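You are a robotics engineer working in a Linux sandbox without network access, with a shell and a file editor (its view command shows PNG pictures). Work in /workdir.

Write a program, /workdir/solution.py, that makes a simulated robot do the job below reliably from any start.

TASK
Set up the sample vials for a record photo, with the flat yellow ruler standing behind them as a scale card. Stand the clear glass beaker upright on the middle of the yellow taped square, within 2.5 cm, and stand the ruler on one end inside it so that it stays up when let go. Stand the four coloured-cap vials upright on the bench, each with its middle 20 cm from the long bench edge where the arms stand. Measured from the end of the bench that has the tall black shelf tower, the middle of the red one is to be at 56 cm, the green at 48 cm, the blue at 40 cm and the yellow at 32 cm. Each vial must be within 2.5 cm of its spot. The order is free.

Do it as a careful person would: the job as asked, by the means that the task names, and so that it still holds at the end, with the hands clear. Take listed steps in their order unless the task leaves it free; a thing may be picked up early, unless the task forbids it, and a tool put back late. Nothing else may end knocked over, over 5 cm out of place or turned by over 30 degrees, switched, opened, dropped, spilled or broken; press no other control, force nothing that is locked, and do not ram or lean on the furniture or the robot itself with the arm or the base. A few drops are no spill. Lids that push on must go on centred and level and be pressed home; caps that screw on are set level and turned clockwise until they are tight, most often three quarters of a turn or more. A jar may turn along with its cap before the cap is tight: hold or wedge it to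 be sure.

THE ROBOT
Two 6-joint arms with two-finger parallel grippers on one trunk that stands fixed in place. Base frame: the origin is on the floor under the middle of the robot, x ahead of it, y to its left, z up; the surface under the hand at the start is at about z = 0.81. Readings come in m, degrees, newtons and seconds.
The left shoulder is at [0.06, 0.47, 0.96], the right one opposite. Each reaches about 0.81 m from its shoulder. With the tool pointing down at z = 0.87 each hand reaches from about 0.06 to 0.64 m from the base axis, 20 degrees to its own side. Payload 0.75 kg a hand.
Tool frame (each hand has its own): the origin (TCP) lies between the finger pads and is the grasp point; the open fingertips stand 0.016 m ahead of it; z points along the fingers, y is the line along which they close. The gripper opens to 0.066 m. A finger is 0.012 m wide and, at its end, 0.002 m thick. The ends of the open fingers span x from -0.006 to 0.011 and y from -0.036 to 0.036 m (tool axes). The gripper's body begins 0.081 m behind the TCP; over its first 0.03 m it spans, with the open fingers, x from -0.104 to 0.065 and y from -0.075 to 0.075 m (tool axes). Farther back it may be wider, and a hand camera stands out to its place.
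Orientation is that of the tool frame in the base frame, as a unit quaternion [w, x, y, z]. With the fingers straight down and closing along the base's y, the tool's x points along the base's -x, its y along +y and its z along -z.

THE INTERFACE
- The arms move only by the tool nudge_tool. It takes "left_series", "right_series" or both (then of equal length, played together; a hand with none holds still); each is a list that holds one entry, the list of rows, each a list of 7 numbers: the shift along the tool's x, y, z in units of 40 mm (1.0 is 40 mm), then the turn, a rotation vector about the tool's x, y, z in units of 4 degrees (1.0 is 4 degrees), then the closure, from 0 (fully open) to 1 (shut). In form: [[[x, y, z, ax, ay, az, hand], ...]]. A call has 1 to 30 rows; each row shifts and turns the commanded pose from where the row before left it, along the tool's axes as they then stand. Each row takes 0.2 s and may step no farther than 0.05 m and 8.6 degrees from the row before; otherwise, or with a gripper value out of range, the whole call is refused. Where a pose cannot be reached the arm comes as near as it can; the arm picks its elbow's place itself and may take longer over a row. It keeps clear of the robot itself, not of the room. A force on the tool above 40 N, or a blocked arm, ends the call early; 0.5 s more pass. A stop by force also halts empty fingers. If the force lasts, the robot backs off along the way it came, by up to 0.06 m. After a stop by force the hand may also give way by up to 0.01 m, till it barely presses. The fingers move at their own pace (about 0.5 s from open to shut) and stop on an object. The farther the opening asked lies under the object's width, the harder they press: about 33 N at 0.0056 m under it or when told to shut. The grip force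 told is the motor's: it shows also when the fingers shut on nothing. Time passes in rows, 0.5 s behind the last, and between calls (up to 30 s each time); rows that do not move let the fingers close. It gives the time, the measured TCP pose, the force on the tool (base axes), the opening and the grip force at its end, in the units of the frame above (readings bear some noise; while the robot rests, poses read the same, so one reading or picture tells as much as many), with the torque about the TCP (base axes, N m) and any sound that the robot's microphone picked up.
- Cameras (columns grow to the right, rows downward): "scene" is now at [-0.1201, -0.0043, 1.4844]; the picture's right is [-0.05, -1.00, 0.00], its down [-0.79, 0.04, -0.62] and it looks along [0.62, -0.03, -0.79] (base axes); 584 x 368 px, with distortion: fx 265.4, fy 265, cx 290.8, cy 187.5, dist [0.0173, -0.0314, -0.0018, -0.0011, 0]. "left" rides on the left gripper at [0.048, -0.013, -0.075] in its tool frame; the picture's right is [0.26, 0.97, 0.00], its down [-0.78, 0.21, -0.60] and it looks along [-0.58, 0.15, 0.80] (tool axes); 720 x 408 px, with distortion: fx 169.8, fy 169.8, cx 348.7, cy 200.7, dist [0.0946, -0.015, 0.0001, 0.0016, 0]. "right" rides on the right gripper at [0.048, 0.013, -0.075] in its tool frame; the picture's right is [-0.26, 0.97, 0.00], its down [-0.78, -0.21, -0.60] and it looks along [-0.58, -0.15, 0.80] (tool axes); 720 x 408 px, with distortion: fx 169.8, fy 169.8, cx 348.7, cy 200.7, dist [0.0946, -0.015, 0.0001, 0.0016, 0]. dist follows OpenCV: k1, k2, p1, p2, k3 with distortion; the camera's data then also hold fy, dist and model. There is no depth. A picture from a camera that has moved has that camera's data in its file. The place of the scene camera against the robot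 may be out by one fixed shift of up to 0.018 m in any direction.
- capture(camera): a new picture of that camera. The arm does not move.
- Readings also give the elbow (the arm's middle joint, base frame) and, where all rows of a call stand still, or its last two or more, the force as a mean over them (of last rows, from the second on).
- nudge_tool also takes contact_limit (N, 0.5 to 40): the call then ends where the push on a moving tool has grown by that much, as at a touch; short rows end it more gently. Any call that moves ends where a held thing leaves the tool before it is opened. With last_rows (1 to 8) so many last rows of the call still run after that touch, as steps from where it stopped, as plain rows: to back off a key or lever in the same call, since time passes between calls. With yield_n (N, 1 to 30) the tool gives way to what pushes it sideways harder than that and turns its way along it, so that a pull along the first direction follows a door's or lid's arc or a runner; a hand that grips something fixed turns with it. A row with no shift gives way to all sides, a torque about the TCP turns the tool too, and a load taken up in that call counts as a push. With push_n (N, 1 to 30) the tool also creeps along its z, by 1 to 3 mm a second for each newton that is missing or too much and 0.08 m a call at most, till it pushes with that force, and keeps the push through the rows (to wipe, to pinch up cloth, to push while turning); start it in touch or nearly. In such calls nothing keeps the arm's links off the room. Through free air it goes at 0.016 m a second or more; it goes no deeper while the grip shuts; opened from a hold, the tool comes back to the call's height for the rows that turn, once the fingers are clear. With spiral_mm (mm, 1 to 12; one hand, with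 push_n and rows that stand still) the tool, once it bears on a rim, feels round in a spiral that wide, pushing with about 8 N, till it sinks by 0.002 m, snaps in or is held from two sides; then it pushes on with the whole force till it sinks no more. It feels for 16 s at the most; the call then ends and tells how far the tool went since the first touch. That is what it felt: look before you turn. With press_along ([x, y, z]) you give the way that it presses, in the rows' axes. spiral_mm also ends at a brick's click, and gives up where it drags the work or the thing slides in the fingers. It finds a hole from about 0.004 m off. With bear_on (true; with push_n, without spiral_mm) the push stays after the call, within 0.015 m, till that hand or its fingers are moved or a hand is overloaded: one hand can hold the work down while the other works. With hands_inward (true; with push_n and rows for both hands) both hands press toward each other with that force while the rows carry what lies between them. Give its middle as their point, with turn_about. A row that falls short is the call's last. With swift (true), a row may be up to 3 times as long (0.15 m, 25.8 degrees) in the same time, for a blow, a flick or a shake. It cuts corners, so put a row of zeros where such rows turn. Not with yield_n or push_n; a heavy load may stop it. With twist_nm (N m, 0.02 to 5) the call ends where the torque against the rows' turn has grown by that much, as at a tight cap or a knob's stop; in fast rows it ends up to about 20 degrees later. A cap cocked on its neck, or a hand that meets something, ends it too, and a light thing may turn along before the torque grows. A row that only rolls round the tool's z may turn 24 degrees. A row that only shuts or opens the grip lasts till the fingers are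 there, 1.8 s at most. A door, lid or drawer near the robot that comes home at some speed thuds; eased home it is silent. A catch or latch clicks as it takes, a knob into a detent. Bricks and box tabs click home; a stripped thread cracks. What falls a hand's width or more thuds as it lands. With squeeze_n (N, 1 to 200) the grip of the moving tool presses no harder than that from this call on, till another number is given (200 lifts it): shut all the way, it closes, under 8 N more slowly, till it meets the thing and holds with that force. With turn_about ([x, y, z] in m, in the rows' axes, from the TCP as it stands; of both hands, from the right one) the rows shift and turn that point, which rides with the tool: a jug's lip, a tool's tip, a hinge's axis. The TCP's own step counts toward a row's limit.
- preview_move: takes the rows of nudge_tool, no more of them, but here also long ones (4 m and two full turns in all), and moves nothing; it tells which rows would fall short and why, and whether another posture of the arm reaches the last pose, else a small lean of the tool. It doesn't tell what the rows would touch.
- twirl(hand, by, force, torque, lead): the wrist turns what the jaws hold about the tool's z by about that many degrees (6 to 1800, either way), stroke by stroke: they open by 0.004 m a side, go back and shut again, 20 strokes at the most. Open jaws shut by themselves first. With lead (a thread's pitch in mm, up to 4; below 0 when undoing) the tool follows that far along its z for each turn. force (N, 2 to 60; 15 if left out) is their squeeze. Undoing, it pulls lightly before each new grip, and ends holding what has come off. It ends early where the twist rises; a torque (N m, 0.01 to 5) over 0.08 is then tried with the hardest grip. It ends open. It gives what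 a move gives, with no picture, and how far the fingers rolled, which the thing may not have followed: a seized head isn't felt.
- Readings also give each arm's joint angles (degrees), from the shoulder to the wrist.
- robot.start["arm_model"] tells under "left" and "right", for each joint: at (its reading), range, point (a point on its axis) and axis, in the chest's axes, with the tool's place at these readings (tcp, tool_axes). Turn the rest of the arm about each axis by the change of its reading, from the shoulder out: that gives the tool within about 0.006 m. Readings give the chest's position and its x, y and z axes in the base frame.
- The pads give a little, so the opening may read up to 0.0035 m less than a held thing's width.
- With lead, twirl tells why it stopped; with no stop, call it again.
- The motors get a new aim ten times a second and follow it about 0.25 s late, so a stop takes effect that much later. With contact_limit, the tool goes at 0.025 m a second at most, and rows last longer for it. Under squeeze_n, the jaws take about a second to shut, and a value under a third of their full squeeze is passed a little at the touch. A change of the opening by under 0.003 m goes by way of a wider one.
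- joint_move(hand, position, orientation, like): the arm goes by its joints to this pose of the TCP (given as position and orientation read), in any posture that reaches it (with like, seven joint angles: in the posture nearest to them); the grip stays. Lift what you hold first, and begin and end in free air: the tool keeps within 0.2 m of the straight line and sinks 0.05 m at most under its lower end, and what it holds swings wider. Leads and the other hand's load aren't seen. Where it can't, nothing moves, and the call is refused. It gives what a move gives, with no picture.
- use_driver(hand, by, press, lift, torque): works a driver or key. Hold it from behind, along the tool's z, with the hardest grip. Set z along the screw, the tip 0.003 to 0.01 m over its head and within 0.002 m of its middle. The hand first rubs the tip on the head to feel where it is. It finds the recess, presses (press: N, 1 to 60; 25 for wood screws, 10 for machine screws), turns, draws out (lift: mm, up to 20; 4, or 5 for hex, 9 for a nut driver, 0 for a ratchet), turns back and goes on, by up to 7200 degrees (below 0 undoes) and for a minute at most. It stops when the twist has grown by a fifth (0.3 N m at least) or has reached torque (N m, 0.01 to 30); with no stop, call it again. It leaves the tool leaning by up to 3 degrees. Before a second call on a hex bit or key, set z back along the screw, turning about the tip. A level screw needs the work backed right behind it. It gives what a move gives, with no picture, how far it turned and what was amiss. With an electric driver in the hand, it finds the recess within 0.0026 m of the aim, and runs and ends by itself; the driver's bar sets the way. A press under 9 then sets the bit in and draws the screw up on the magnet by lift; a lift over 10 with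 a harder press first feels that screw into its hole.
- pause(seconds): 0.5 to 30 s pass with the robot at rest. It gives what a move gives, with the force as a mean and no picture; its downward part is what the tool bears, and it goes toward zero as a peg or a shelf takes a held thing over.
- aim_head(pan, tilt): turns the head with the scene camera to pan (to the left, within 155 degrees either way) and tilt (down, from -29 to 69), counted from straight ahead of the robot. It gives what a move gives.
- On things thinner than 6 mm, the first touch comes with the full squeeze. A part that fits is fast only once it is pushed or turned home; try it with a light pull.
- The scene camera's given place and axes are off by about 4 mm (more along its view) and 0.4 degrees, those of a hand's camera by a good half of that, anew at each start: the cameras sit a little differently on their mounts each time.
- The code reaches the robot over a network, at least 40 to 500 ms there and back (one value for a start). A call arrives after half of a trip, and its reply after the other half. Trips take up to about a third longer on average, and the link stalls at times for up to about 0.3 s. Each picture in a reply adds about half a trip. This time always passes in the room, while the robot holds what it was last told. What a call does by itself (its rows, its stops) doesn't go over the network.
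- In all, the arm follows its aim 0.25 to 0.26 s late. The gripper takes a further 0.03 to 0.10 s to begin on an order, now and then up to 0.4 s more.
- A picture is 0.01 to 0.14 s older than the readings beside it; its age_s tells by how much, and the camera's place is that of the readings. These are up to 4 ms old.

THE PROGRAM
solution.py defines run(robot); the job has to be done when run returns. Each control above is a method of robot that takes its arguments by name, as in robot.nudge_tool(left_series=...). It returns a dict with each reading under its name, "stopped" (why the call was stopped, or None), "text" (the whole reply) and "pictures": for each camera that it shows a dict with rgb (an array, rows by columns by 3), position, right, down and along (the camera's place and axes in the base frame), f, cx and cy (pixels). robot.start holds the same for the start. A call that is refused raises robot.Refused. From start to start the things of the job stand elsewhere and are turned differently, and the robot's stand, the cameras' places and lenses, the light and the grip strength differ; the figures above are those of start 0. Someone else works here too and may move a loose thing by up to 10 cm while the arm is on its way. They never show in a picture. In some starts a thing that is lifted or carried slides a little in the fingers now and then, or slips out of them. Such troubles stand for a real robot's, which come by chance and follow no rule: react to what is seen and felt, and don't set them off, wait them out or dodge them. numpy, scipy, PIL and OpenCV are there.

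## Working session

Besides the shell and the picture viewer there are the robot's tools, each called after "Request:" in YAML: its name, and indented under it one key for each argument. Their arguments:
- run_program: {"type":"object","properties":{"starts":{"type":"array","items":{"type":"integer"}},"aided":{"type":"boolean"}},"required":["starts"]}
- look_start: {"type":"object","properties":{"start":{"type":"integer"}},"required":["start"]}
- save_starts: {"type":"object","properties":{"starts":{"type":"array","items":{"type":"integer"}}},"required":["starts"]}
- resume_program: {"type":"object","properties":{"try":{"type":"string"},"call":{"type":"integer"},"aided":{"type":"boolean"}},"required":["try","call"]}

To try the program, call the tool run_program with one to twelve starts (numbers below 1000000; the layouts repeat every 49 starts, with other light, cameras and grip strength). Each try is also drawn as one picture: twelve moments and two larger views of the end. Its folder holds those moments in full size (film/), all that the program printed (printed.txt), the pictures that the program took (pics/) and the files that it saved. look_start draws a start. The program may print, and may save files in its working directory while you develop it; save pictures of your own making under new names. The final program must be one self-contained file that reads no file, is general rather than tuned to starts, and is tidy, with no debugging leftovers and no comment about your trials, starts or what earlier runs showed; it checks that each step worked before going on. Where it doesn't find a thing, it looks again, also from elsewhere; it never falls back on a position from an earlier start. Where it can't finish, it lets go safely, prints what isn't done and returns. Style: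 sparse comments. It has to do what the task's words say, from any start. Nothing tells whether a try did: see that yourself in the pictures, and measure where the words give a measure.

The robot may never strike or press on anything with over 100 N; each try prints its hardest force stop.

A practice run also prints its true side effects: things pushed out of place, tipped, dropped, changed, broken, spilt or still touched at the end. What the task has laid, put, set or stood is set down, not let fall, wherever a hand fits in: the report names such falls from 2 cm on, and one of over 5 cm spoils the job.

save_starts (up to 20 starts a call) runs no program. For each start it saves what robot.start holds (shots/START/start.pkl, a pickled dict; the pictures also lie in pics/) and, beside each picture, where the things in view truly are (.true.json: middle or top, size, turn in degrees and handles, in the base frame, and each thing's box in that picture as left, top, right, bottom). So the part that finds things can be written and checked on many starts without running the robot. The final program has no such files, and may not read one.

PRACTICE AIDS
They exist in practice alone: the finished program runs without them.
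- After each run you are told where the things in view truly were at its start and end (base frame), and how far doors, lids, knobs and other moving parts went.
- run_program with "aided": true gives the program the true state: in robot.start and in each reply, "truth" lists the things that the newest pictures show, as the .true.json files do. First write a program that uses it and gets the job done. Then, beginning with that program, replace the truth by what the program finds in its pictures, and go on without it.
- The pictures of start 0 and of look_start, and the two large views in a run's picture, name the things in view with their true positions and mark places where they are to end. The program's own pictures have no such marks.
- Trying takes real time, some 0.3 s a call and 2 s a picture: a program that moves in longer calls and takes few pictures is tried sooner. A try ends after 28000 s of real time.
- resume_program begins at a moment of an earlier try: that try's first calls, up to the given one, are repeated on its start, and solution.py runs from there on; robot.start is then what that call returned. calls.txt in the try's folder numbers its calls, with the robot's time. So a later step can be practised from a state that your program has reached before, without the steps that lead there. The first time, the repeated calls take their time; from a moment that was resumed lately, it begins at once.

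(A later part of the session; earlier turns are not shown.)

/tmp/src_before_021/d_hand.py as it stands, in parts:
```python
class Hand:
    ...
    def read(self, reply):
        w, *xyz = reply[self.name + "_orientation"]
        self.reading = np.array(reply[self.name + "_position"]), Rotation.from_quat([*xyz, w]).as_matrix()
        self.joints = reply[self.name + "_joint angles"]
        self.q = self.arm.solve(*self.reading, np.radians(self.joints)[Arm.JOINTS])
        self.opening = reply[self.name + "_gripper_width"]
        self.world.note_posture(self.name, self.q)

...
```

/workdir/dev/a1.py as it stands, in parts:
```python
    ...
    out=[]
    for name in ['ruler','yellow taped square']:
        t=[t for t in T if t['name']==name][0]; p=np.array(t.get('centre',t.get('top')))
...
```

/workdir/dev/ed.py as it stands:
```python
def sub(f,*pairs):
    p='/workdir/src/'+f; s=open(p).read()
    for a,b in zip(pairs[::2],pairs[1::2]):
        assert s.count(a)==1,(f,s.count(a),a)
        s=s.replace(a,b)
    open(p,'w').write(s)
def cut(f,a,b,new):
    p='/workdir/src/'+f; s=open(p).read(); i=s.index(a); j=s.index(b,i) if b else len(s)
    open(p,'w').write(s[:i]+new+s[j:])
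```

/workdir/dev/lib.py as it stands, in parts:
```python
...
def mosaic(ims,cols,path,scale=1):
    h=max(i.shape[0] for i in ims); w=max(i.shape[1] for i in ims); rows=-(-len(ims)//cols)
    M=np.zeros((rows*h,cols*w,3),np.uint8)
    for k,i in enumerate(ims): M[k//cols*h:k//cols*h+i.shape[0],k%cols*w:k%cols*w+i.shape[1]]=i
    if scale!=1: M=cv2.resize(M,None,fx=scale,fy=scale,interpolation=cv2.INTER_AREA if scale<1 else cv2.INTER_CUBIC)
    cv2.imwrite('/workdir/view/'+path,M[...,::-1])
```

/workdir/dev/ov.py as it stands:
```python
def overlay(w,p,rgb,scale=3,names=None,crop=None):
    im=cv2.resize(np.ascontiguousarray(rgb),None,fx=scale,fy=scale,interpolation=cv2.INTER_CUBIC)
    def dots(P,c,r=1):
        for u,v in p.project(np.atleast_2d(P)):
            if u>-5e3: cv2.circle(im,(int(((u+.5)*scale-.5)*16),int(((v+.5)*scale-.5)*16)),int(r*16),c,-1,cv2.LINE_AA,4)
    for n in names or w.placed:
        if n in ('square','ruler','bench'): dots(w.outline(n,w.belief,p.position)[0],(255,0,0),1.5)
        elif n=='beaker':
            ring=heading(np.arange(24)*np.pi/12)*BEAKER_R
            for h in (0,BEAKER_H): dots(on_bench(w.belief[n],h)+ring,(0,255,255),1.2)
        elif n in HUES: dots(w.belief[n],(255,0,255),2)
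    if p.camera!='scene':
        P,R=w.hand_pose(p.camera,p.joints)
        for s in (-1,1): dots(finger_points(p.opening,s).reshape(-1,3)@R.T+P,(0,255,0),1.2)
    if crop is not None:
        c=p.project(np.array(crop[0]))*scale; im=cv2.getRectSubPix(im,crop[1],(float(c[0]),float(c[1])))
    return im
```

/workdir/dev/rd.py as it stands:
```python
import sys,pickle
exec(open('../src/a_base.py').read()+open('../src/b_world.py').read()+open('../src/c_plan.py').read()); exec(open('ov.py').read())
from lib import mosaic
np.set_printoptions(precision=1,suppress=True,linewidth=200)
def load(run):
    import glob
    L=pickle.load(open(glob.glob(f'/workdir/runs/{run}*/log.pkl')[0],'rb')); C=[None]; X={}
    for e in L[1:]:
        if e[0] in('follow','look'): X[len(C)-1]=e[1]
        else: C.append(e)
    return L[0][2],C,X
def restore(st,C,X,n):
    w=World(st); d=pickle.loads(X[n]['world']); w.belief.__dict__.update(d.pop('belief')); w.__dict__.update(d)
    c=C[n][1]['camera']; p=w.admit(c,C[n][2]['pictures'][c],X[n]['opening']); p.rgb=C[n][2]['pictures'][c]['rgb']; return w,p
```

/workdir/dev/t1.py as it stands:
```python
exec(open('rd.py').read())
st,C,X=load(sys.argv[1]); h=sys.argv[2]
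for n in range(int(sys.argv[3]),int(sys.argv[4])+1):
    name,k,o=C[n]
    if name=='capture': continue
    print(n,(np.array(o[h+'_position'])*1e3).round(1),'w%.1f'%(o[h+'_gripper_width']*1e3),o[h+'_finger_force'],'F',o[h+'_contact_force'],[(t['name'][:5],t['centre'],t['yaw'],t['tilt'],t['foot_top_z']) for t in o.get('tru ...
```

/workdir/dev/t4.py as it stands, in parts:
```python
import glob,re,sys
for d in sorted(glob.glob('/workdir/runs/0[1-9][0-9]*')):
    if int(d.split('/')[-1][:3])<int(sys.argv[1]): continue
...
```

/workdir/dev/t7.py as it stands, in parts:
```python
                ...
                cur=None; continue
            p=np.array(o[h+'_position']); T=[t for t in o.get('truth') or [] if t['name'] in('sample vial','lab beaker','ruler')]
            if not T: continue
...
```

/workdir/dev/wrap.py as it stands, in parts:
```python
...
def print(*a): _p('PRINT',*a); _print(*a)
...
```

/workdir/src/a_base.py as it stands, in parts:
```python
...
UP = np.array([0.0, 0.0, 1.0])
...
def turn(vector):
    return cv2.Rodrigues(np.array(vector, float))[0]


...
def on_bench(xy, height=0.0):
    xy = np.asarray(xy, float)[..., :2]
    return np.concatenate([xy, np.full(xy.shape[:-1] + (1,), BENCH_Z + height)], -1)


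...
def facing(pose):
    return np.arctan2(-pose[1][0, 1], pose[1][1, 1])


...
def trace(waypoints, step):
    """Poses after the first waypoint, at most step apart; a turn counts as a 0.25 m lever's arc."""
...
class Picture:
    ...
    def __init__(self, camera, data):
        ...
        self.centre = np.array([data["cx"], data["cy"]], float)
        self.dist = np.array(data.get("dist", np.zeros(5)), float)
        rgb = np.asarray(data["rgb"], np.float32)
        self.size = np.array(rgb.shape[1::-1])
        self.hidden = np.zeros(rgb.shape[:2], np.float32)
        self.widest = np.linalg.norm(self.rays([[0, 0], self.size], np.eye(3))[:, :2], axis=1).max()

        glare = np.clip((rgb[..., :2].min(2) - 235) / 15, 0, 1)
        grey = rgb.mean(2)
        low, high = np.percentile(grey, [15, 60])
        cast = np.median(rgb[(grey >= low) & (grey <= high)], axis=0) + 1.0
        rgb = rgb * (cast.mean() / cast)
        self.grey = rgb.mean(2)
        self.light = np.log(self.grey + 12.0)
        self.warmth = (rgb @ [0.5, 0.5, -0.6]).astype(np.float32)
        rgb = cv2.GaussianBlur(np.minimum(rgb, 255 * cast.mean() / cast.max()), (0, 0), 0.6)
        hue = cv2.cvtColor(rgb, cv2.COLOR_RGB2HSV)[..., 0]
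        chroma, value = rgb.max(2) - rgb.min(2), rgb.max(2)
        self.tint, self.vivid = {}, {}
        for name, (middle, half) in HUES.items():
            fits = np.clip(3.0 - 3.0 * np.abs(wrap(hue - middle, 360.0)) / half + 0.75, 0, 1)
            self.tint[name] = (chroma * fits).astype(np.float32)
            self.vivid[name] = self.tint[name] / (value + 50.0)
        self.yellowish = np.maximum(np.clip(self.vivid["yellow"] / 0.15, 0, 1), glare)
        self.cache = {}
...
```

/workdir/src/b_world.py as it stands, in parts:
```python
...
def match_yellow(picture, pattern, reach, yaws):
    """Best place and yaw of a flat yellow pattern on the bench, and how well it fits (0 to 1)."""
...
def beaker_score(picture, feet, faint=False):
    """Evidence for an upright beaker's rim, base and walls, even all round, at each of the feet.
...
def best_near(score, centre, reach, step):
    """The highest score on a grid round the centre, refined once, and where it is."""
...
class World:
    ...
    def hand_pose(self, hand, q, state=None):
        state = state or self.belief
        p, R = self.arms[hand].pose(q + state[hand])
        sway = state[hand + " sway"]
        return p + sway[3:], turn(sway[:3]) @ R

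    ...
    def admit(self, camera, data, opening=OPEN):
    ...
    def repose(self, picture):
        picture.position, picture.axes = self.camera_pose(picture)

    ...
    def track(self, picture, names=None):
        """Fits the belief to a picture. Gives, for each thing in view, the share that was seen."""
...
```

```bash
cd /workdir/dev; for s in 59 63 65 58; do echo == $s; grep -E 'SURVEY|PLAN' ../runs/021_start$s/trace.txt | head -10 | sed -E 's/ (blu|gre|red|yel)\[[^]]*\]L?//g' | cut -c1-150; done; grep -B9 'SURVEY' ../runs/021_start59/trace.txt | grep -E 'see scene sq' | head -5;  grep -B9 'SURVEY' ../runs/021_start63/trace.txt | grep -E 'see scene sq' | head -3
```

```text
== 59
SURVEY t=7 bea[ 560. -150.] ben[ 243. -444.] rul[327.  61. 812.] squ[548.  -8.] ruler [92.5 -0.  -0. ] benchyaw 0.3
SURVEY t=7 bea[ 554. -146.] ben[ 239. -442.] rul[320.  64. 812.] squ[542.  -4.] ruler [92.8  0.  -0. ] benchyaw 0.5
PLAN be:r c4.2 t50 y33 r459 y21 r525
SURVEY t=70 bea[548.   6.] ben[ 238. -440.] rul[321.  65. 812.] squ[543.  -3.] ruler [92.7  0.  -0. ] benchyaw 0.4
PLAN ru:l c2.3 t4 y-30 r474 ins-24/21
SURVEY t=139 bea[ 268. -127.] ben[ 238. -439.] squ[542.  -3.] ruler None benchyaw 0.5
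PLAN be:r c4.2 t56 y20 r248 y21 r513
SURVEY t=160 bea[752. 520.] ben[ 237. -439.] squ[542.  -3.] ruler None benchyaw 0.4
PLAN be:l c6.6 t56 y21 r536 y21 r517
SURVEY t=184 ben[ 237. -438.] squ[542.  -3.] ruler None benchyaw 0.4
== 63
SURVEY t=7 bea[ 610. -264.] ben[ 245. -447.] squ[552.  -9.] ruler None benchyaw 0.1
SURVEY t=7 bea[ 599. -271.] ben[ 232. -450.] squ[543. -17.] ruler None benchyaw -0.6
PLAN be:r c3.7 t50 y33 r444 y21 r517
SURVEY t=65 bea[538. -15.] ben[ 228. -450.] squ[541. -19.] ruler None benchyaw -0.8
PLAN bl:r c0.2 t20 y-24 r308 y0 r496
SURVEY t=109 bea[539. -16.] ben[ 227. -450.] squ[541. -20.] ruler None benchyaw -0.9
PLAN bl:r c0.1 t20 y0 r349 y0 r495
SURVEY t=159 bea[538. -16.] ben[ 227. -450.] squ[541. -20.] ruler None benchyaw -1.0
PLAN ye:r c0.0 t20 y0 r376 y0 r438
SURVEY t=205 bea[539. -16.] ben[ 227. -450.] squ[541. -20.] ruler None benchyaw -1.0
== 65
SURVEY t=7 bea[530. -33.] ben[ 238. -397.] rul[324.  26. 812.] squ[549.  36.] ruler [116.4   0.    0. ] benchyaw -0.4
SURVEY t=7 bea[528. -30.] ben[ 239. -396.] rul[325.  27. 811.] squ[549.  37.] ruler [116.4   0.    0. ] benchyaw -0.3
PLAN be:l c5.2 t56 y21 r526 y21 r495
SURVEY t=70 bea[561.  29.] ben[ 239. -395.] rul[325.  28. 812.] squ[549.  37.] ruler [116.4   0.    0. ] benchyaw -0.4
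PLAN be:l c4.2 t56 y21 r509 y21 r495
SURVEY t=123 bea[567.  34.] ben[ 238. -395.] rul[324.  28. 812.] squ[549.  37.] ruler [116.4   0.    0. ] benchyaw -0.3
PLAN be:l c4.2 t56 y21 r511 y21 r495
SURVEY t=175 bea[564.  34.] ben[ 238. -395.] rul[324.  28. 811.] squ[549.  37.] ruler [116.4   0.    0. ] benchyaw -0.3
PLAN be:l c4.2 t56 y21 r509 y21 r495
SURVEY t=225 bea[556.  34.] ben[ 238. -394.] rul[324.  28. 812.] squ[549.  37.] ruler [116.4   0.    0. ] benchyaw -0.3
== 58
SURVEY t=7 bea[ 498. -161.] ben[ 239. -442.] rul[345.  -5. 812.] squ[548.  -7.] ruler [72.9 -0.   0. ] benchyaw -0.0
SURVEY t=7 bea[ 496. -165.] ben[ 236. -447.] rul[344.  -9. 812.] squ[546. -12.] ruler [72.8 -0.   0. ] benchyaw -0.2
PLAN be:r c4.0 t50 y33 r403 y21 r523
SURVEY t=73 bea[549.  -1.] ben[ 235. -449.] rul[343. -11. 812.] squ[545. -14.] ruler [72.8  0.   0. ] benchyaw -0.2
PLAN ru:r c3.5 t8 y14 r515 ins24/21
SURVEY t=120 bea[550.  -1.] ben[ 235. -449.] rul[335.  -7. 812.] squ[545. -14.] ruler [73.4  0.   0. ] benchyaw -0.2
PLAN be:r c5.0 t56 y21 r520 y21 r507
SURVEY t=173 bea[549. -11.] ben[ 235. -450.] rul[335.  -7. 812.] squ[545. -14.] ruler [73.4  0.   0. ] benchyaw -0.2
PLAN ru:r c3.0 t8 y14 r514 ins24/26
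SURVEY t=252 bea[550. -14.] ben[ 235. -449.] rul[594.   7. 953.] squ[544. -15.] ruler [ 22.1 -61.8  -2. ] benchyaw -0.2
  #4 see scene sq1.0 ru1.0 be1.0 re1.0 ye1.0 gr1.0 bl1.0
  #7 see scene sq1.0 ru1.0 be1.0 re1.0 ye1.0 gr1.0 bl1.0
  #31 see scene sq1.0 ru1.0 be1.0 re1.0 ye1.0 gr1.0 bl1.0
  #62 see scene sq0.9 ru1.0 be1.0 re1.0 ye1.0 gr1.0 bl1.0
  #72 see scene sq0.9 be1.0 re1.0 ye1.0 gr1.0 bl1.0
  #4 see scene sq1.0 be1.0 re1.0 ye1.0 gr1.0 bl1.0
  #7 see scene sq1.0 be1.0 re1.0 ye1.0 gr1.0 bl1.0
  #29 see scene sq1.0 be1.0 re1.0 ye1.0 gr1.0 bl1.0
```

```bash
cd /workdir/dev; python3 - <<'E'
exec(open('rd.py').read())
ims=[]
st,C,X=load('021_start59')
for n in (31,62): ims.append(cv2.resize(C[n][2]['pictures']['scene']['rgb'][60:300,170:410],None,fx=2,fy=2,interpolation=cv2.INTER_CUBIC))
for n in (63,64):
    im=list(C[n][2]['pictures'].values())[0]['rgb']; ims.append(cv2.resize(im[40:280,240:480],None,fx=2,fy=2,interpolation=cv2.INTER_CUBIC))
w,p=restore(st,C,X,64); views=[w.admit(C[k][1]['camera'],C[k][2]['pictures'][C[k][1]['camera']]) for k in (62,63)]+[p]
w.track(p)
for v in views: w.repose(v)
for f in (True,False):
    sc=lambda feet:np.array([3,1,1])@[beaker_score(v,feet,f) for v in views]/5
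    s,foot=best_near(sc,on_bench([.547,.004]),[.006,.006,0],.002); print(f,s,foot*1e3,[beaker_score(v,foot[None],f)[0].round(3) for v in views], best_near(sc,on_bench([.268,-.127]),[.006,.006,0],.002)[0])
st,C,X=load('021_start63')
im=C[7][2]['pictures']['scene']['rgb']; ims.append(cv2.resize(im[120:360,170:410],None,fx=2,fy=2,interpolation=cv2.INTER_CUBIC))
w,p=restore(st,C,X,7); ims.append(np.dstack([cv2.resize(np.clip(p.vivid['yellow'][120:360,170:410]*800,0,255).astype(np.uint8),None,fx=2,fy=2)]*3))
print(match_yellow(p,ruler_pattern,.18,np.radians(np.arange(0,180,3)))[1], im[258:266,290])
mosaic(ims,3,'a.png',0.85)
E
```

```text
True 0.037134582986224865 [546.3   0.  810. ] [np.float64(0.065), np.float64(-0.004), np.float64(-0.004)] 0.06919471188533792
False -0.003129925932480293 [547.    7.3 810. ] [np.float64(0.006), np.float64(0.016), np.float64(-0.049)] 0.08092517773455557
0.5936573 [[163 137 113]
 [164 138 115]
 [168 142 118]
 [171 144 120]
 [167 140 117]
 [169 144 123]
 [157 137 120]
 [111  97  86]]
```

View /workdir/view/a.png

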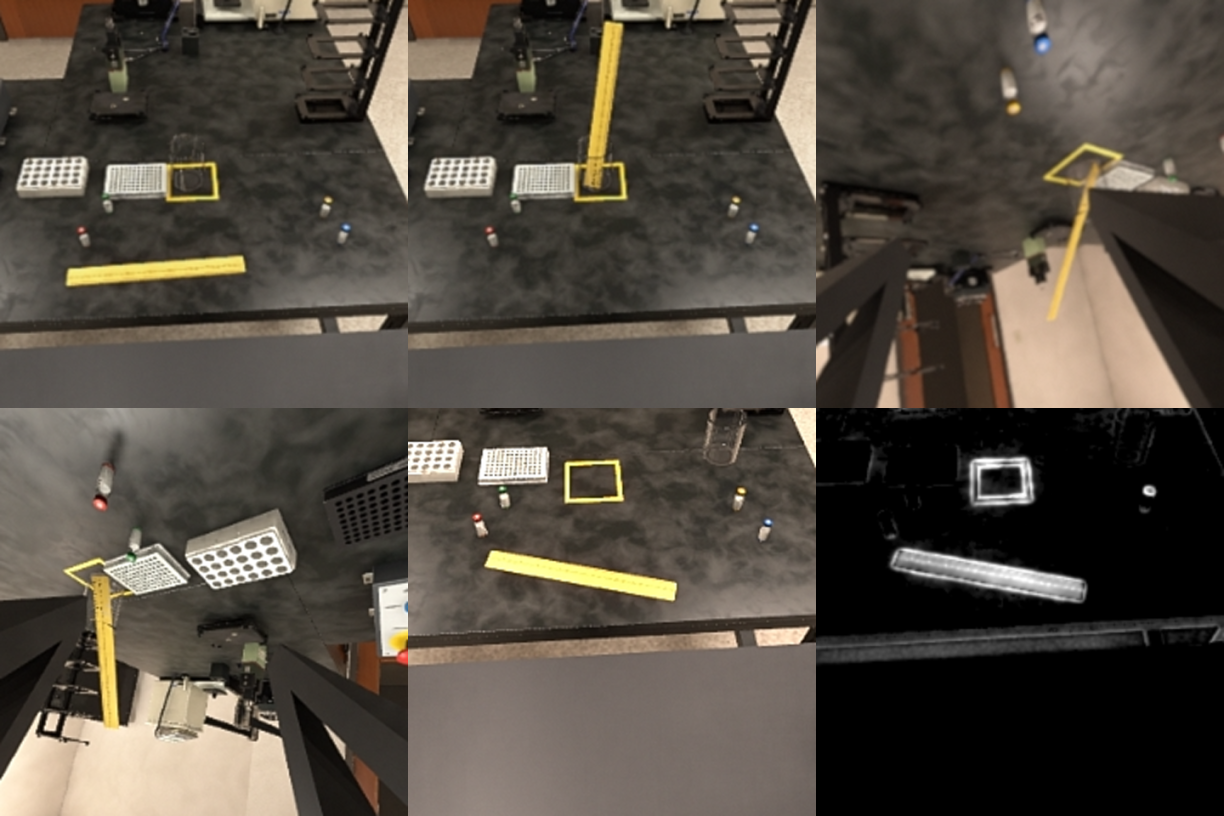

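```bash
cd /workdir/dev; python3 - <<'E'
from ed import *
sub('a_base.py','''        rgb = cv2.GaussianBlur(np.minimum(rgb, 255 * cast.mean() / cast.max()), (0, 0), 0.6)
''','''        rgb = cv2.GaussianBlur(rgb + burnt * (self.grey[..., None] - rgb), (0, 0), 0.6)
''','''        grey = rgb.mean(2)
        low''','''        burnt = np.clip((rgb.min(2, keepdims=True) - 195) / 30, 0, 1)
        grey = rgb.mean(2)
        low''')
E
cat > mk.py <<'E'
# collects survey triples with the belief after them: the first full one, the first with the beaker on the square, the first with the ruler up
exec(open('rd.py').read()); import glob,os
os.makedirs('/workdir/sets',exist_ok=True)
for d in sorted(glob.glob('/workdir/runs/0[1-9][0-9]*')):
    r=d.split('/')[-1]; s=r.split('start')[1]
    if int(r[:3])<14 or not os.path.exists(d+'/log.pkl') or os.path.getsize(d+'/log.pkl')<1e6 or glob.glob(f'/workdir/sets/{s}_*'): continue
    st,C,X=load(r); got={}
    for n in range(5,len(C)-2):
        if not all(C[n+k][0]=='capture' and C[n+k][1]['camera']==c for k,c in enumerate(('scene','right','left'))): continue
        T={t['name']:t for k in range(3) for t in C[n+k][2].get('truth') or []}
        if not {'lab beaker','ruler','yellow taped square'}<=set(T): continue
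        on=np.linalg.norm(np.subtract(T['lab beaker']['centre'],T['yellow taped square']['top'])[:2])<.03
        kind='up' if T['ruler']['centre'][2]>.9 else 'on' if on else 'off'
        if kind not in got:
            got[kind]=1; pickle.dump((st,{n+k:C[n+k] for k in range(3)},{n+k:X[n+k] for k in range(3)},n,T),open(f'/workdir/sets/{s}_{kind}.pkl','wb'))
E
python3 mk.py; ls ../sets | wc -l; cat >> rd.py <<'E'
def triple(f):
    st,C,X,n,T=pickle.load(open(f,'rb')); w,p=restore(st,C,X,n+2)
    views=[w.admit(C[k][1]['camera'],C[k][2]['pictures'][C[k][1]['camera']]) for k in (n,n+1)]+[p]
    w.track(p)
    for v,k in zip(views,C): w.repose(v); v.rgb=C[k][2]['pictures'][v.camera]['rgb']
    off=np.r_[w.belief['square'][:2]-T['yellow taped square']['top'][:2],0]
    return w,views,T,off
E
cat > b5.py <<'E'
exec(open('rd.py').read()); import glob
for s in sorted({int(f.split('/')[-1].split('_')[0]) for f in glob.glob('../sets/*')}):
    out=[]
    for kind in ('off','on','up'):
        try: w,views,T,off=triple(f'../sets/{s}_{kind}.pkl')
        except FileNotFoundError: continue
        sc=lambda feet:np.array([3,1,1])@[beaker_score(v,feet,True) for v in views]/5
        b=best_near(sc,on_bench(T['lab beaker']['centre']+off),[.006,.006,0],.002)[0]
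        out.append(f"{kind} be {b:.2f} ru {match_yellow(views[0],ruler_pattern,.18,np.radians(np.arange(0,180,3)))[1]:.2f}")
        if kind=='off':
            out.append('sq %.2f'%match_yellow(views[0],square_pattern,.1,np.radians(np.arange(-42,45,6)))[1])
            grid=on_bench(np.stack(np.meshgrid(np.arange(0.24,0.85,0.005),np.arange(-0.65,0.65,0.005)),-1)); co=np.array([sc(r) for r in grid])
            ok=(np.linalg.norm(grid-on_bench(T['lab beaker']['centre']),axis=-1)>.04)&(np.minimum(np.hypot(grid[...,0]-.06,grid[...,1]-.47),np.hypot(grid[...,0]-.06,grid[...,1]+.47))<.8)
            g=grid[ok][co[ok].argmax()]; out.append('phantom %.2f %s'%(best_near(sc,g,[.006,.006,0],.002)[0],(g[:2]*1e3).round()))
    print(s,' | '.join(out),flush=True)
E
time python3 b5.py
```

```text
78
5 off be 0.25 ru 0.86 | sq 0.79 | phantom 0.08 [595. -80.]
8 off be 0.29 ru 0.74 | sq 0.68 | phantom 0.09 [ 270. -130.] | on be 0.25 ru 0.73 | up be 0.08 ru 0.52
9 off be 0.23 ru 0.84 | sq 0.72 | phantom 0.06 [ 470. -105.] | on be 0.21 ru 0.84 | up be 0.11 ru 0.62
10 off be 0.22 ru 0.83 | sq 0.70 | phantom 0.07 [750. 515.] | on be 0.14 ru 0.83 | up be 0.04 ru 0.55
12 off be 0.21 ru 0.86 | sq 0.78 | phantom 0.04 [270. 410.] | on be 0.23 ru 0.86 | up be 0.08 ru 0.61
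13 off be 0.24 ru 0.82 | sq 0.68 | phantom 0.07 [265. -85.] | on be 0.26 ru 0.81 | up be 0.08 ru 0.59
14 off be 0.20 ru 0.90 | sq 0.86 | phantom 0.06 [755. 505.] | on be 0.22 ru 0.90
15 off be 0.15 ru 0.79 | sq 0.75 | phantom 0.06 [760. 570.] | on be 0.21 ru 0.80 | up be 0.08 ru 0.57
17 off be 0.25 ru 0.85 | sq 0.73 | phantom 0.07 [750. 560.] | on be 0.25 ru 0.85 | up be 0.10 ru 0.53
18 off be 0.24 ru 0.90 | sq 0.80 | phantom 0.06 [ 700. -175.] | on be 0.14 ru 0.90 | up be 0.04 ru 0.57
19 off be 0.22 ru 0.86 | sq 0.79 | phantom 0.06 [265. -85.] | on be 0.14 ru 0.86 | up be 0.08 ru 0.62
49 off be 0.23 ru 0.74 | sq 0.65 | phantom 0.06 [ 650. -220.] | on be 0.20 ru 0.73 | up be 0.06 ru 0.55
50 off be 0.25 ru 0.85 | sq 0.82 | phantom 0.07 [ 650. -170.] | on be 0.22 ru 0.85 | up be 0.10 ru 0.59
51 off be 0.22 ru 0.87 | sq 0.78 | phantom 0.09 [270. -85.] | on be 0.27 ru 0.87 | up be 0.11 ru 0.64
52 off be 0.22 ru 0.75 | sq 0.64 | phantom 0.05 [240. 565.] | on be 0.26 ru 0.76 | up be 0.10 ru 0.61
53 off be 0.22 ru 0.79 | sq 0.74 | phantom 0.05 [755. 510.] | on be 0.22 ru 0.80 | up be 0.10 ru 0.54
54 off be 0.24 ru 0.80 | sq 0.68 | phantom 0.07 [595. -80.] | on be 0.22 ru 0.79 | up be 0.08 ru 0.56
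55 off be 0.24 ru 0.84 | sq 0.74 | phantom 0.11 [495. -55.] | on be 0.17 ru 0.84 | up be 0.06 ru 0.53
56 off be 0.16 ru 0.92 | sq 0.79 | phantom 0.04 [755. 510.] | on be 0.24 ru 0.92 | up be 0.14 ru 0.63
57 off be 0.19 ru 0.83 | sq 0.76 | phantom 0.06 [750. 505.] | on be 0.22 ru 0.83 | up be 0.09 ru 0.57
58 off be 0.23 ru 0.89 | sq 0.81 | phantom 0.06 [ 270. -190.] | on be 0.21 ru 0.88 | up be 0.12 ru 0.59
59 off be 0.21 ru 0.80 | sq 0.69 | phantom 0.06 [ 270. -125.] | on be 0.11 ru 0.81 | up be 0.04 ru 0.53
60 off be 0.27 ru 0.89 | sq 0.72 | phantom 0.12 [ 715. -165.] | on be 0.17 ru 0.88 | up be 0.08 ru 0.51
61 off be 0.24 ru 0.82 | sq 0.66 | phantom 0.06 [755. 610.] | on be 0.20 ru 0.82 | up be 0.07 ru 0.54
63 off be 0.20 ru 0.65 | sq 0.47 | phantom 0.06 [ 645. -280.] | on be 0.27 ru 0.64 | up be 0.14 ru 0.57
65 off be 0.12 ru 0.84 | sq 0.75 | phantom 0.06 [765. 560.] | on be 0.22 ru 0.84 | up be 0.09 ru 0.58
67 off be 0.24 ru 0.88 | sq 0.74 | phantom 0.08 [ 700. -170.] | on be 0.21 ru 0.88 | up be 0.08 ru 0.59
real	2m25.889s
user	2m38.010s
sys	0m0.911s
```

```bash
cd /workdir/dev; awk '/PLAN be/{c++} c==2' ../runs/021_start65/trace.txt | grep -vE 'see |^ +T *$' | cut -c1-120 | head -24; python3 t1.py 021_start65 left 41 56 "lab beaker" | cut -c1-170; echo; grep -B7 -A3 'PRINT green: the left' ../runs/021_start61/trace.txt | grep -vE 'see |^ +T' | cut -c1-130 | head -30
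```

```text
PLAN be:l c4.2 t56 y21 r509 y21 r495
  #35 l to [477.  89. 991.] err [0.1 0.7 2.6] rot 0.2 F [ 2. -2. -0.] w 66.0 (0.03,)
     beaker True [562.4  28.8] score 0.46
  #37 l jaws 0.028 -> 28.2 0.0 [476.4  89.3 993.8]
  #38 l to [573.  59. 961.] err [1.  1.5 1. ] rot 0.3 F [ 4. -4. -0.] w 28.2 (0.015,)
     beaker True [563.5  30.1] score 0.32
  #40 l to [574.  60. 951.] err [ 0.4 -0.7  1.6] rot 0.3 F [ 3. -4. -2.] w 28.2 (0.008, 0.7)
  #41 l to [574.  60. 906.] err [-0.5 -0.5 -0.8] rot 0.4 F [-1.  0. -3.] w 28.2 (0.008,)
     beaker True [567.2  29.4] score 0.39
  #43 l to [578.  60. 906.] err [ 0.6 -0.3  1. ] rot 0.3 F [ 4. -6. -1.] w 28.2 (0.008, 0.7)
  #44 l jaws 0.0 -> 6.9 10.1 [578.7  59.2 907.8]
  #45 l to [579.  59. 933.] err [-0.3  1.4 -3. ] rot 0.4 F [-3.  4. -4.] w 5.7 (0.008,)
  #46 l to [560.  67. 931.] err [-0.5 -0.6 -2.1] rot 0.3 F [ 5. -7. -3.] w 5.7 (0.015,)
      T eaker[556  35 877]t7
  #48 l to [560.  67. 921.] err [-0.6  0.4 -1.1] rot 0.4 F [-2.  2. -4.] w 5.7 (0.008, 0.7)
  #49 l to [560.  67. 900.] err [ 2.5 -0.7 10.3] rot 1.3 F [2. 0. 2.] w 5.6 (0.005, 0.0)
  #50 l jaws 0.028 -> 27.7 0.0 [563.   66.6 910.8]
  #51 l to [563.  67. 966.] err [0.2 1.7 1. ] rot 0.5 F [-4.  7. -3.] w 27.7 (0.008,)
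  #52 l to [ 300.  410. 1070.] err [ 0.3  0.3 -0.8] rot 0.5 F [ 5. -2. -3.] w 27.7 (0.03,)
  #54 l jaws 0.066 -> 65.4 0.1 [ 299.5  410.3 1069.4]
SURVEY t=123 bea[567.  34.] ben[ 238. -395.] blu[ 370. -143.] gre[484. 266.] red[399. 290.] rul[324.  28. 812.] squ[549.
41 [573.8  68.  906.4] w28.2 0.1 F [-1.2, 0.0, -2.9] [('lab b', [0.554, 0.032, 0.857], 142.0, 0, [0.81, 0.905])]
43 [578.6  68.7 907.6] w28.2 0.1 F [4.3, -5.8, -1.0] [('lab b', [0.556, 0.032, 0.857], 141.0, 0, [0.81, 0.905])]
44 [578.6  68.6 908.3] w6.9 10.1 F [-1.0, 1.6, -0.1] [('lab b', [0.568, 0.029, 0.858], 158.0, 1, [0.81, 0.906])]
45 [578.   69.4 930.2] w5.7 5.3 F [-2.7, 4.2, -3.7] [('lab b', [0.576, 0.029, 0.878], 166.0, 7, [0.825, 0.931])]
46 [559.3  75.6 929.3] w5.7 5.5 F [4.6, -6.6, -3.4] [('lab b', [0.557, 0.035, 0.877], 165.0, 7, [0.825, 0.93])]
48 [559.5  76.6 920.6] w5.7 4.8 F [-1.7, 2.1, -3.6] [('lab b', [0.557, 0.036, 0.869], 165.0, 7, [0.816, 0.921])]
49 [562.9  75.7 911.1] w5.6 5.1 F [1.8, 0.4, 1.6] [('lab b', [0.56, 0.032, 0.861], 166.0, 7, [0.809, 0.913])]
50 [563.1  75.8 911.5] w27.7 0.0 F [-1.3, 2.1, -1.3] [('lab b', [0.562, 0.035, 0.857], 174.0, 0, [0.81, 0.905])]
51 [562.5  76.4 967. ] w27.7 0.0 F [-3.8, 6.7, -2.9] [('lab b', [0.562, 0.035, 0.857], 174.0, 0, [0.81, 0.905])]
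52 [ 298.2  405.6 1071.9] w27.7 0.1 F [4.7, -1.5, -3.3] [('lab b', [0.562, 0.035, 0.857], 174.0, 0, [0.81, 0.905])]
53 [ 297.8  405.8 1071.9] w27.7 0.1 F [3.6, -2.6, -5.7] [('lab b', [0.562, 0.035, 0.857], 174.0, 0, [0.81, 0.905])]
54 [ 297.4  405.6 1072.1] w65.4 0.1 F [1.4, -3.2, -3.5] [('lab b', [0.562, 0.035, 0.857], 174.0, 0, [0.81, 0.905])]

  #201 l to [400. 153. 880.] err [ 0.8 -0.8 -0.2] rot 0.1 F [-1.  0. -0.] w 40.3 (0.015,)
  #203 l to [400. 153. 870.] err [ 1.3 -0.9  1.2] rot 0.2 F [ 2. -1.  1.] w 40.3 (0.008, 0.7)
  #204 l to [400. 153. 825.] err [ 1.  -1.5  3.5] rot 0.7 F [-4.  2.  4.] w 40.3 (0.008,)
PRINT green: the left arm did not follow its path
  #207 l jaws 0.0403 -> 39.9 0.0 [397.  150.6 829.1]
  #212 l jaws 0.066 -> 66.0 0.1 [ 295.9  409.7 1067.7]
--
  #219 l to [399. 149. 880.] err [ 0.  -0.8 -0.8] rot 0.4 F [ 4. -2.  0.] w 39.9 (0.015,)
  #221 l to [398. 149. 870.] err [-0.2 -1.  -0.7] rot 0.1 F [ 1. -2. -0.] w 39.9 (0.008, 0.7)
  #222 l to [398. 149. 825.] err [-1.4 -1.5  2.7] rot 0.5 F [-5.  5.  3.] w 39.7 (0.008,)
PRINT green: the left arm did not follow its path
  #225 l jaws 0.04 -> 39.6 0.1 [394.2 149.9 832. ]
  #230 l jaws 0.066 -> 65.9 0.0 [ 296.1  409.6 1068.1]
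--
  #287 l to [393. 142. 825.] err [ 1.6 -2.3  4.1] rot 0.7 F [ 2. -2.  4.] w 40.0 (0.008, 0.7)
  #288 l to [393. 142. 825.] err [ 1.4 -1.8  2.8] rot 0.7 F [-1.  1.  1.] w 40.1 (0.008, 0.7)
  #289 l to [393. 142. 825.] err [ 1.3 -1.7  2.9] rot 0.7 F [ 4. -2.  1.] w 40.1 (0.008, 0.7)
  #290 l to [393. 142. 825.] err [ 1.2 -1.5  2.9] rot 0.7 F [ 4. -3.  3.] w 39.8 (0.008, 0.7)
  #291 l jaws 0.0 -> 13.4 23.4 [394.7 140.7 827.9]
  #292 l to [395. 141. 853.] err [-2.   0.9 -6.6] rot 1.2 F [ 4. -4. -2.] w 13.4 (0.008,)
PRINT green: the left hand has no clear way
  #293 l to [395. 141. 840.] err [-2.6  2.4 -6.3] rot 1.1 F [-4.  3. -3.] w 13.4 ()
  #294 l to [394. 140. 822.] err [ 1.6 -3.3  5.9] rot 1.0 F [-2.  1.  5.] w 13.4 (0.005, 0.0)
  #295 l jaws 0.04 -> 39.8 0.1 [394.6 135.6 827.8]
```

```bash
cd /workdir/dev; cat > b6.py <<'E'
# the beaker in the hand just before it is set down: measured against true
exec(open('rd.py').read()); import glob,os,re
for pat in sys.argv[1:]:
  for d in sorted(glob.glob(f'/workdir/runs/{pat}*')):
    r=d.split('/')[-1]; st,C,X=load(r); L=open(d+'/trace.txt').read().split('\n')
    for i,l in enumerate(L):
        if not l.startswith('PLAN be'): continue
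        seg=[]
        for m in L[i+1:]:
            if m.startswith('SURVEY'): break
            seg.append(m)
        if any(m.startswith(('PRINT','DROP')) for m in seg): continue
        j=[k for k,m in enumerate(seg) if 'jaws 0.0 ' in m][0]; n=int([m for m in seg[j:] if ' see ' in m][0].split()[0][1:])
        n2=int([m for m in seg[j:] if ' see scene' in m][0].split()[0][1:])
        w,p=restore(st,C,X,n); w.track(p)
        T={t['name']:t for t in C[n2][2]['truth']}; off=np.r_[w.belief['square'][:2]-T['yellow taped square']['top'][:2],0]
        end=on_bench(T['lab beaker']['centre']+off); goal=on_bench(w.belief['square'])
        if np.linalg.norm(end-goal)>.04: continue
        tb=[t for t in C[n][2]['truth'] if t['name']=='lab beaker'][0]
        s,foot=best_near(lambda f:beaker_score(p,f),goal+.022*UP,[.024,.024,.006],.003)
        hp=w.hand_pose(p.camera,p.joints); A=turn(UP*facing(hp))
        print(r[1:],l.split()[1],l.split()[3],'w',' '.join(seg[j].split()[5:7]),'tilt',tb['tilt'],'miss',((end-goal)@A)[:2]*1e3,'seen %.2f'%s,((foot-goal)@A)*1e3,flush=True)
E
python3 b6.py 014_start1[04589] 016 021
```

```text
14_start10 be:r t50 w 7.6 19.9 tilt 1 miss [ 1.1 -2.8] seen 0.49 [-2.8 -1.1 20. ]
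14_start14 be:r t50 w 6.2 4.6 tilt 7 miss [11.3 -6.1] seen 0.28 [13.9  0.4 15. ]
14_start14 be:r t56 w 9.0 23.9 tilt 0 miss [ 5.2 -2.1] seen 0.61 [-0.9 -0.4 26. ]
14_start15 be:l t56 w 4.1 28.6 tilt 4 miss [4.1 0.2] seen 0.33 [-18.7  -3.7  29. ]
14_start18 be:r t50 w 5.9 5.4 tilt 5 miss [4.1 0.6] seen 0.39 [ 9.2  3.8 23. ]
14_start19 be:r t56 w 7.7 7.3 tilt 9 miss [14.4  7.3] seen 0.26 [ 7.8  4.9 19. ]
14_start19 be:l t43 w 5.7 4.3 tilt 0 miss [ 3.6 -0.3] seen 0.52 [-3.5 -2.  22. ]
16_start12 be:l t35 w 3.5 30.9 tilt 6 miss [ 1.8 -1.4] seen 0.28 [ 7.5 -8.6 17. ]
16_start13 be:l t50 w 5.8 28.9 tilt 1 miss [ 8.2 -2.6] seen 0.52 [ 0.  0. 27.]
16_start14 be:r t50 w 6.1 4.7 tilt 3 miss [11.  -2.8] seen 0.41 [ 7.2  0.9 18. ]
16_start49 be:r t56 w 7.4 9.3 tilt 10 miss [17.4 -1.5] seen 0.29 [ 5.8 -0.5 15. ]
16_start49 be:r t50 w 6.6 10.6 tilt 1 miss [7.2 1.3] seen 0.60 [ 2.7  1.3 23. ]
16_start50 be:r t50 w 5.5 5.0 tilt 2 miss [ 4.5 -0.3] seen 0.51 [-0.4  0.9 24. ]
16_start52 be:r t56 w 3.7 25.7 tilt 3 miss [ 9.3 -3.3] seen 0.52 [ 4.9 -3.2 13. ]
16_start54 be:l t43 w 4.6 24.9 tilt 0 miss [10.7  2.6] seen 0.48 [ 2.2  3.6 25. ]
16_start8 be:r t50 w 6.2 8.1 tilt 5 miss [10.5 -4.3] seen 0.38 [12.5 -1.3 29. ]
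16_start8 be:r t56 w 6.0 32.8 tilt 1 miss [ 3. -2.] seen 0.59 [ 7.6 -0.  16. ]
21_start51 be:l t56 w 8.2 10.5 tilt 2 miss [3.9 4.3] seen 0.48 [-0.8  6.  19. ]
21_start57 be:r t50 w 7.1 10.3 tilt 1 miss [-2.9 -3.4] seen 0.54 [-1.3  0.5 23. ]
21_start58 be:r t50 w 6.6 8.7 tilt 3 miss [10.4  1.1] seen 0.50 [ 7.1 -1.3 17. ]
21_start58 be:r t56 w 7.3 25.2 tilt 1 miss [ 2.1 -2.4] seen 0.64 [ 3.5 -0.7 22. ]
21_start59 be:r t50 w 6.2 7.4 tilt 3 miss [ 8.4 -2. ] seen 0.40 [ 5.9  1.3 16. ]
21_start61 be:l t35 w 6.6 13.4 tilt 4 miss [ 5.8 -4.9] seen 0.36 [ 5.4 -6.3 26. ]
21_start63 be:r t50 w 5.5 33.1 tilt 0 miss [2.8 1.2] seen 0.58 [-1.5  3.7 25. ]
21_start65 be:l t56 w 6.2 6.6 tilt 6 miss [13.9 -4. ] seen 0.32 [12.4  4.  15. ]
21_start65 be:l t56 w 6.9 10.1 tilt 7 miss [20.6  1.4] seen 0.39 [19.  3. 22.]
21_start65 be:l t56 w 7.2 9.7 tilt 7 miss [18.4  1.8] seen 0.40 [20.3  2.4 21. ]
21_start65 be:l t56 w 4.9 30.2 tilt 2 miss [ 7.9 -1.7] seen 0.45 [ 8.9  1.8 20. ]
21_start67 be:r t50 w 4.8 22.0 tilt 0 miss [ 3.8 -3.9] seen 0.59 [ 0.8 -1.8 25. ]
```

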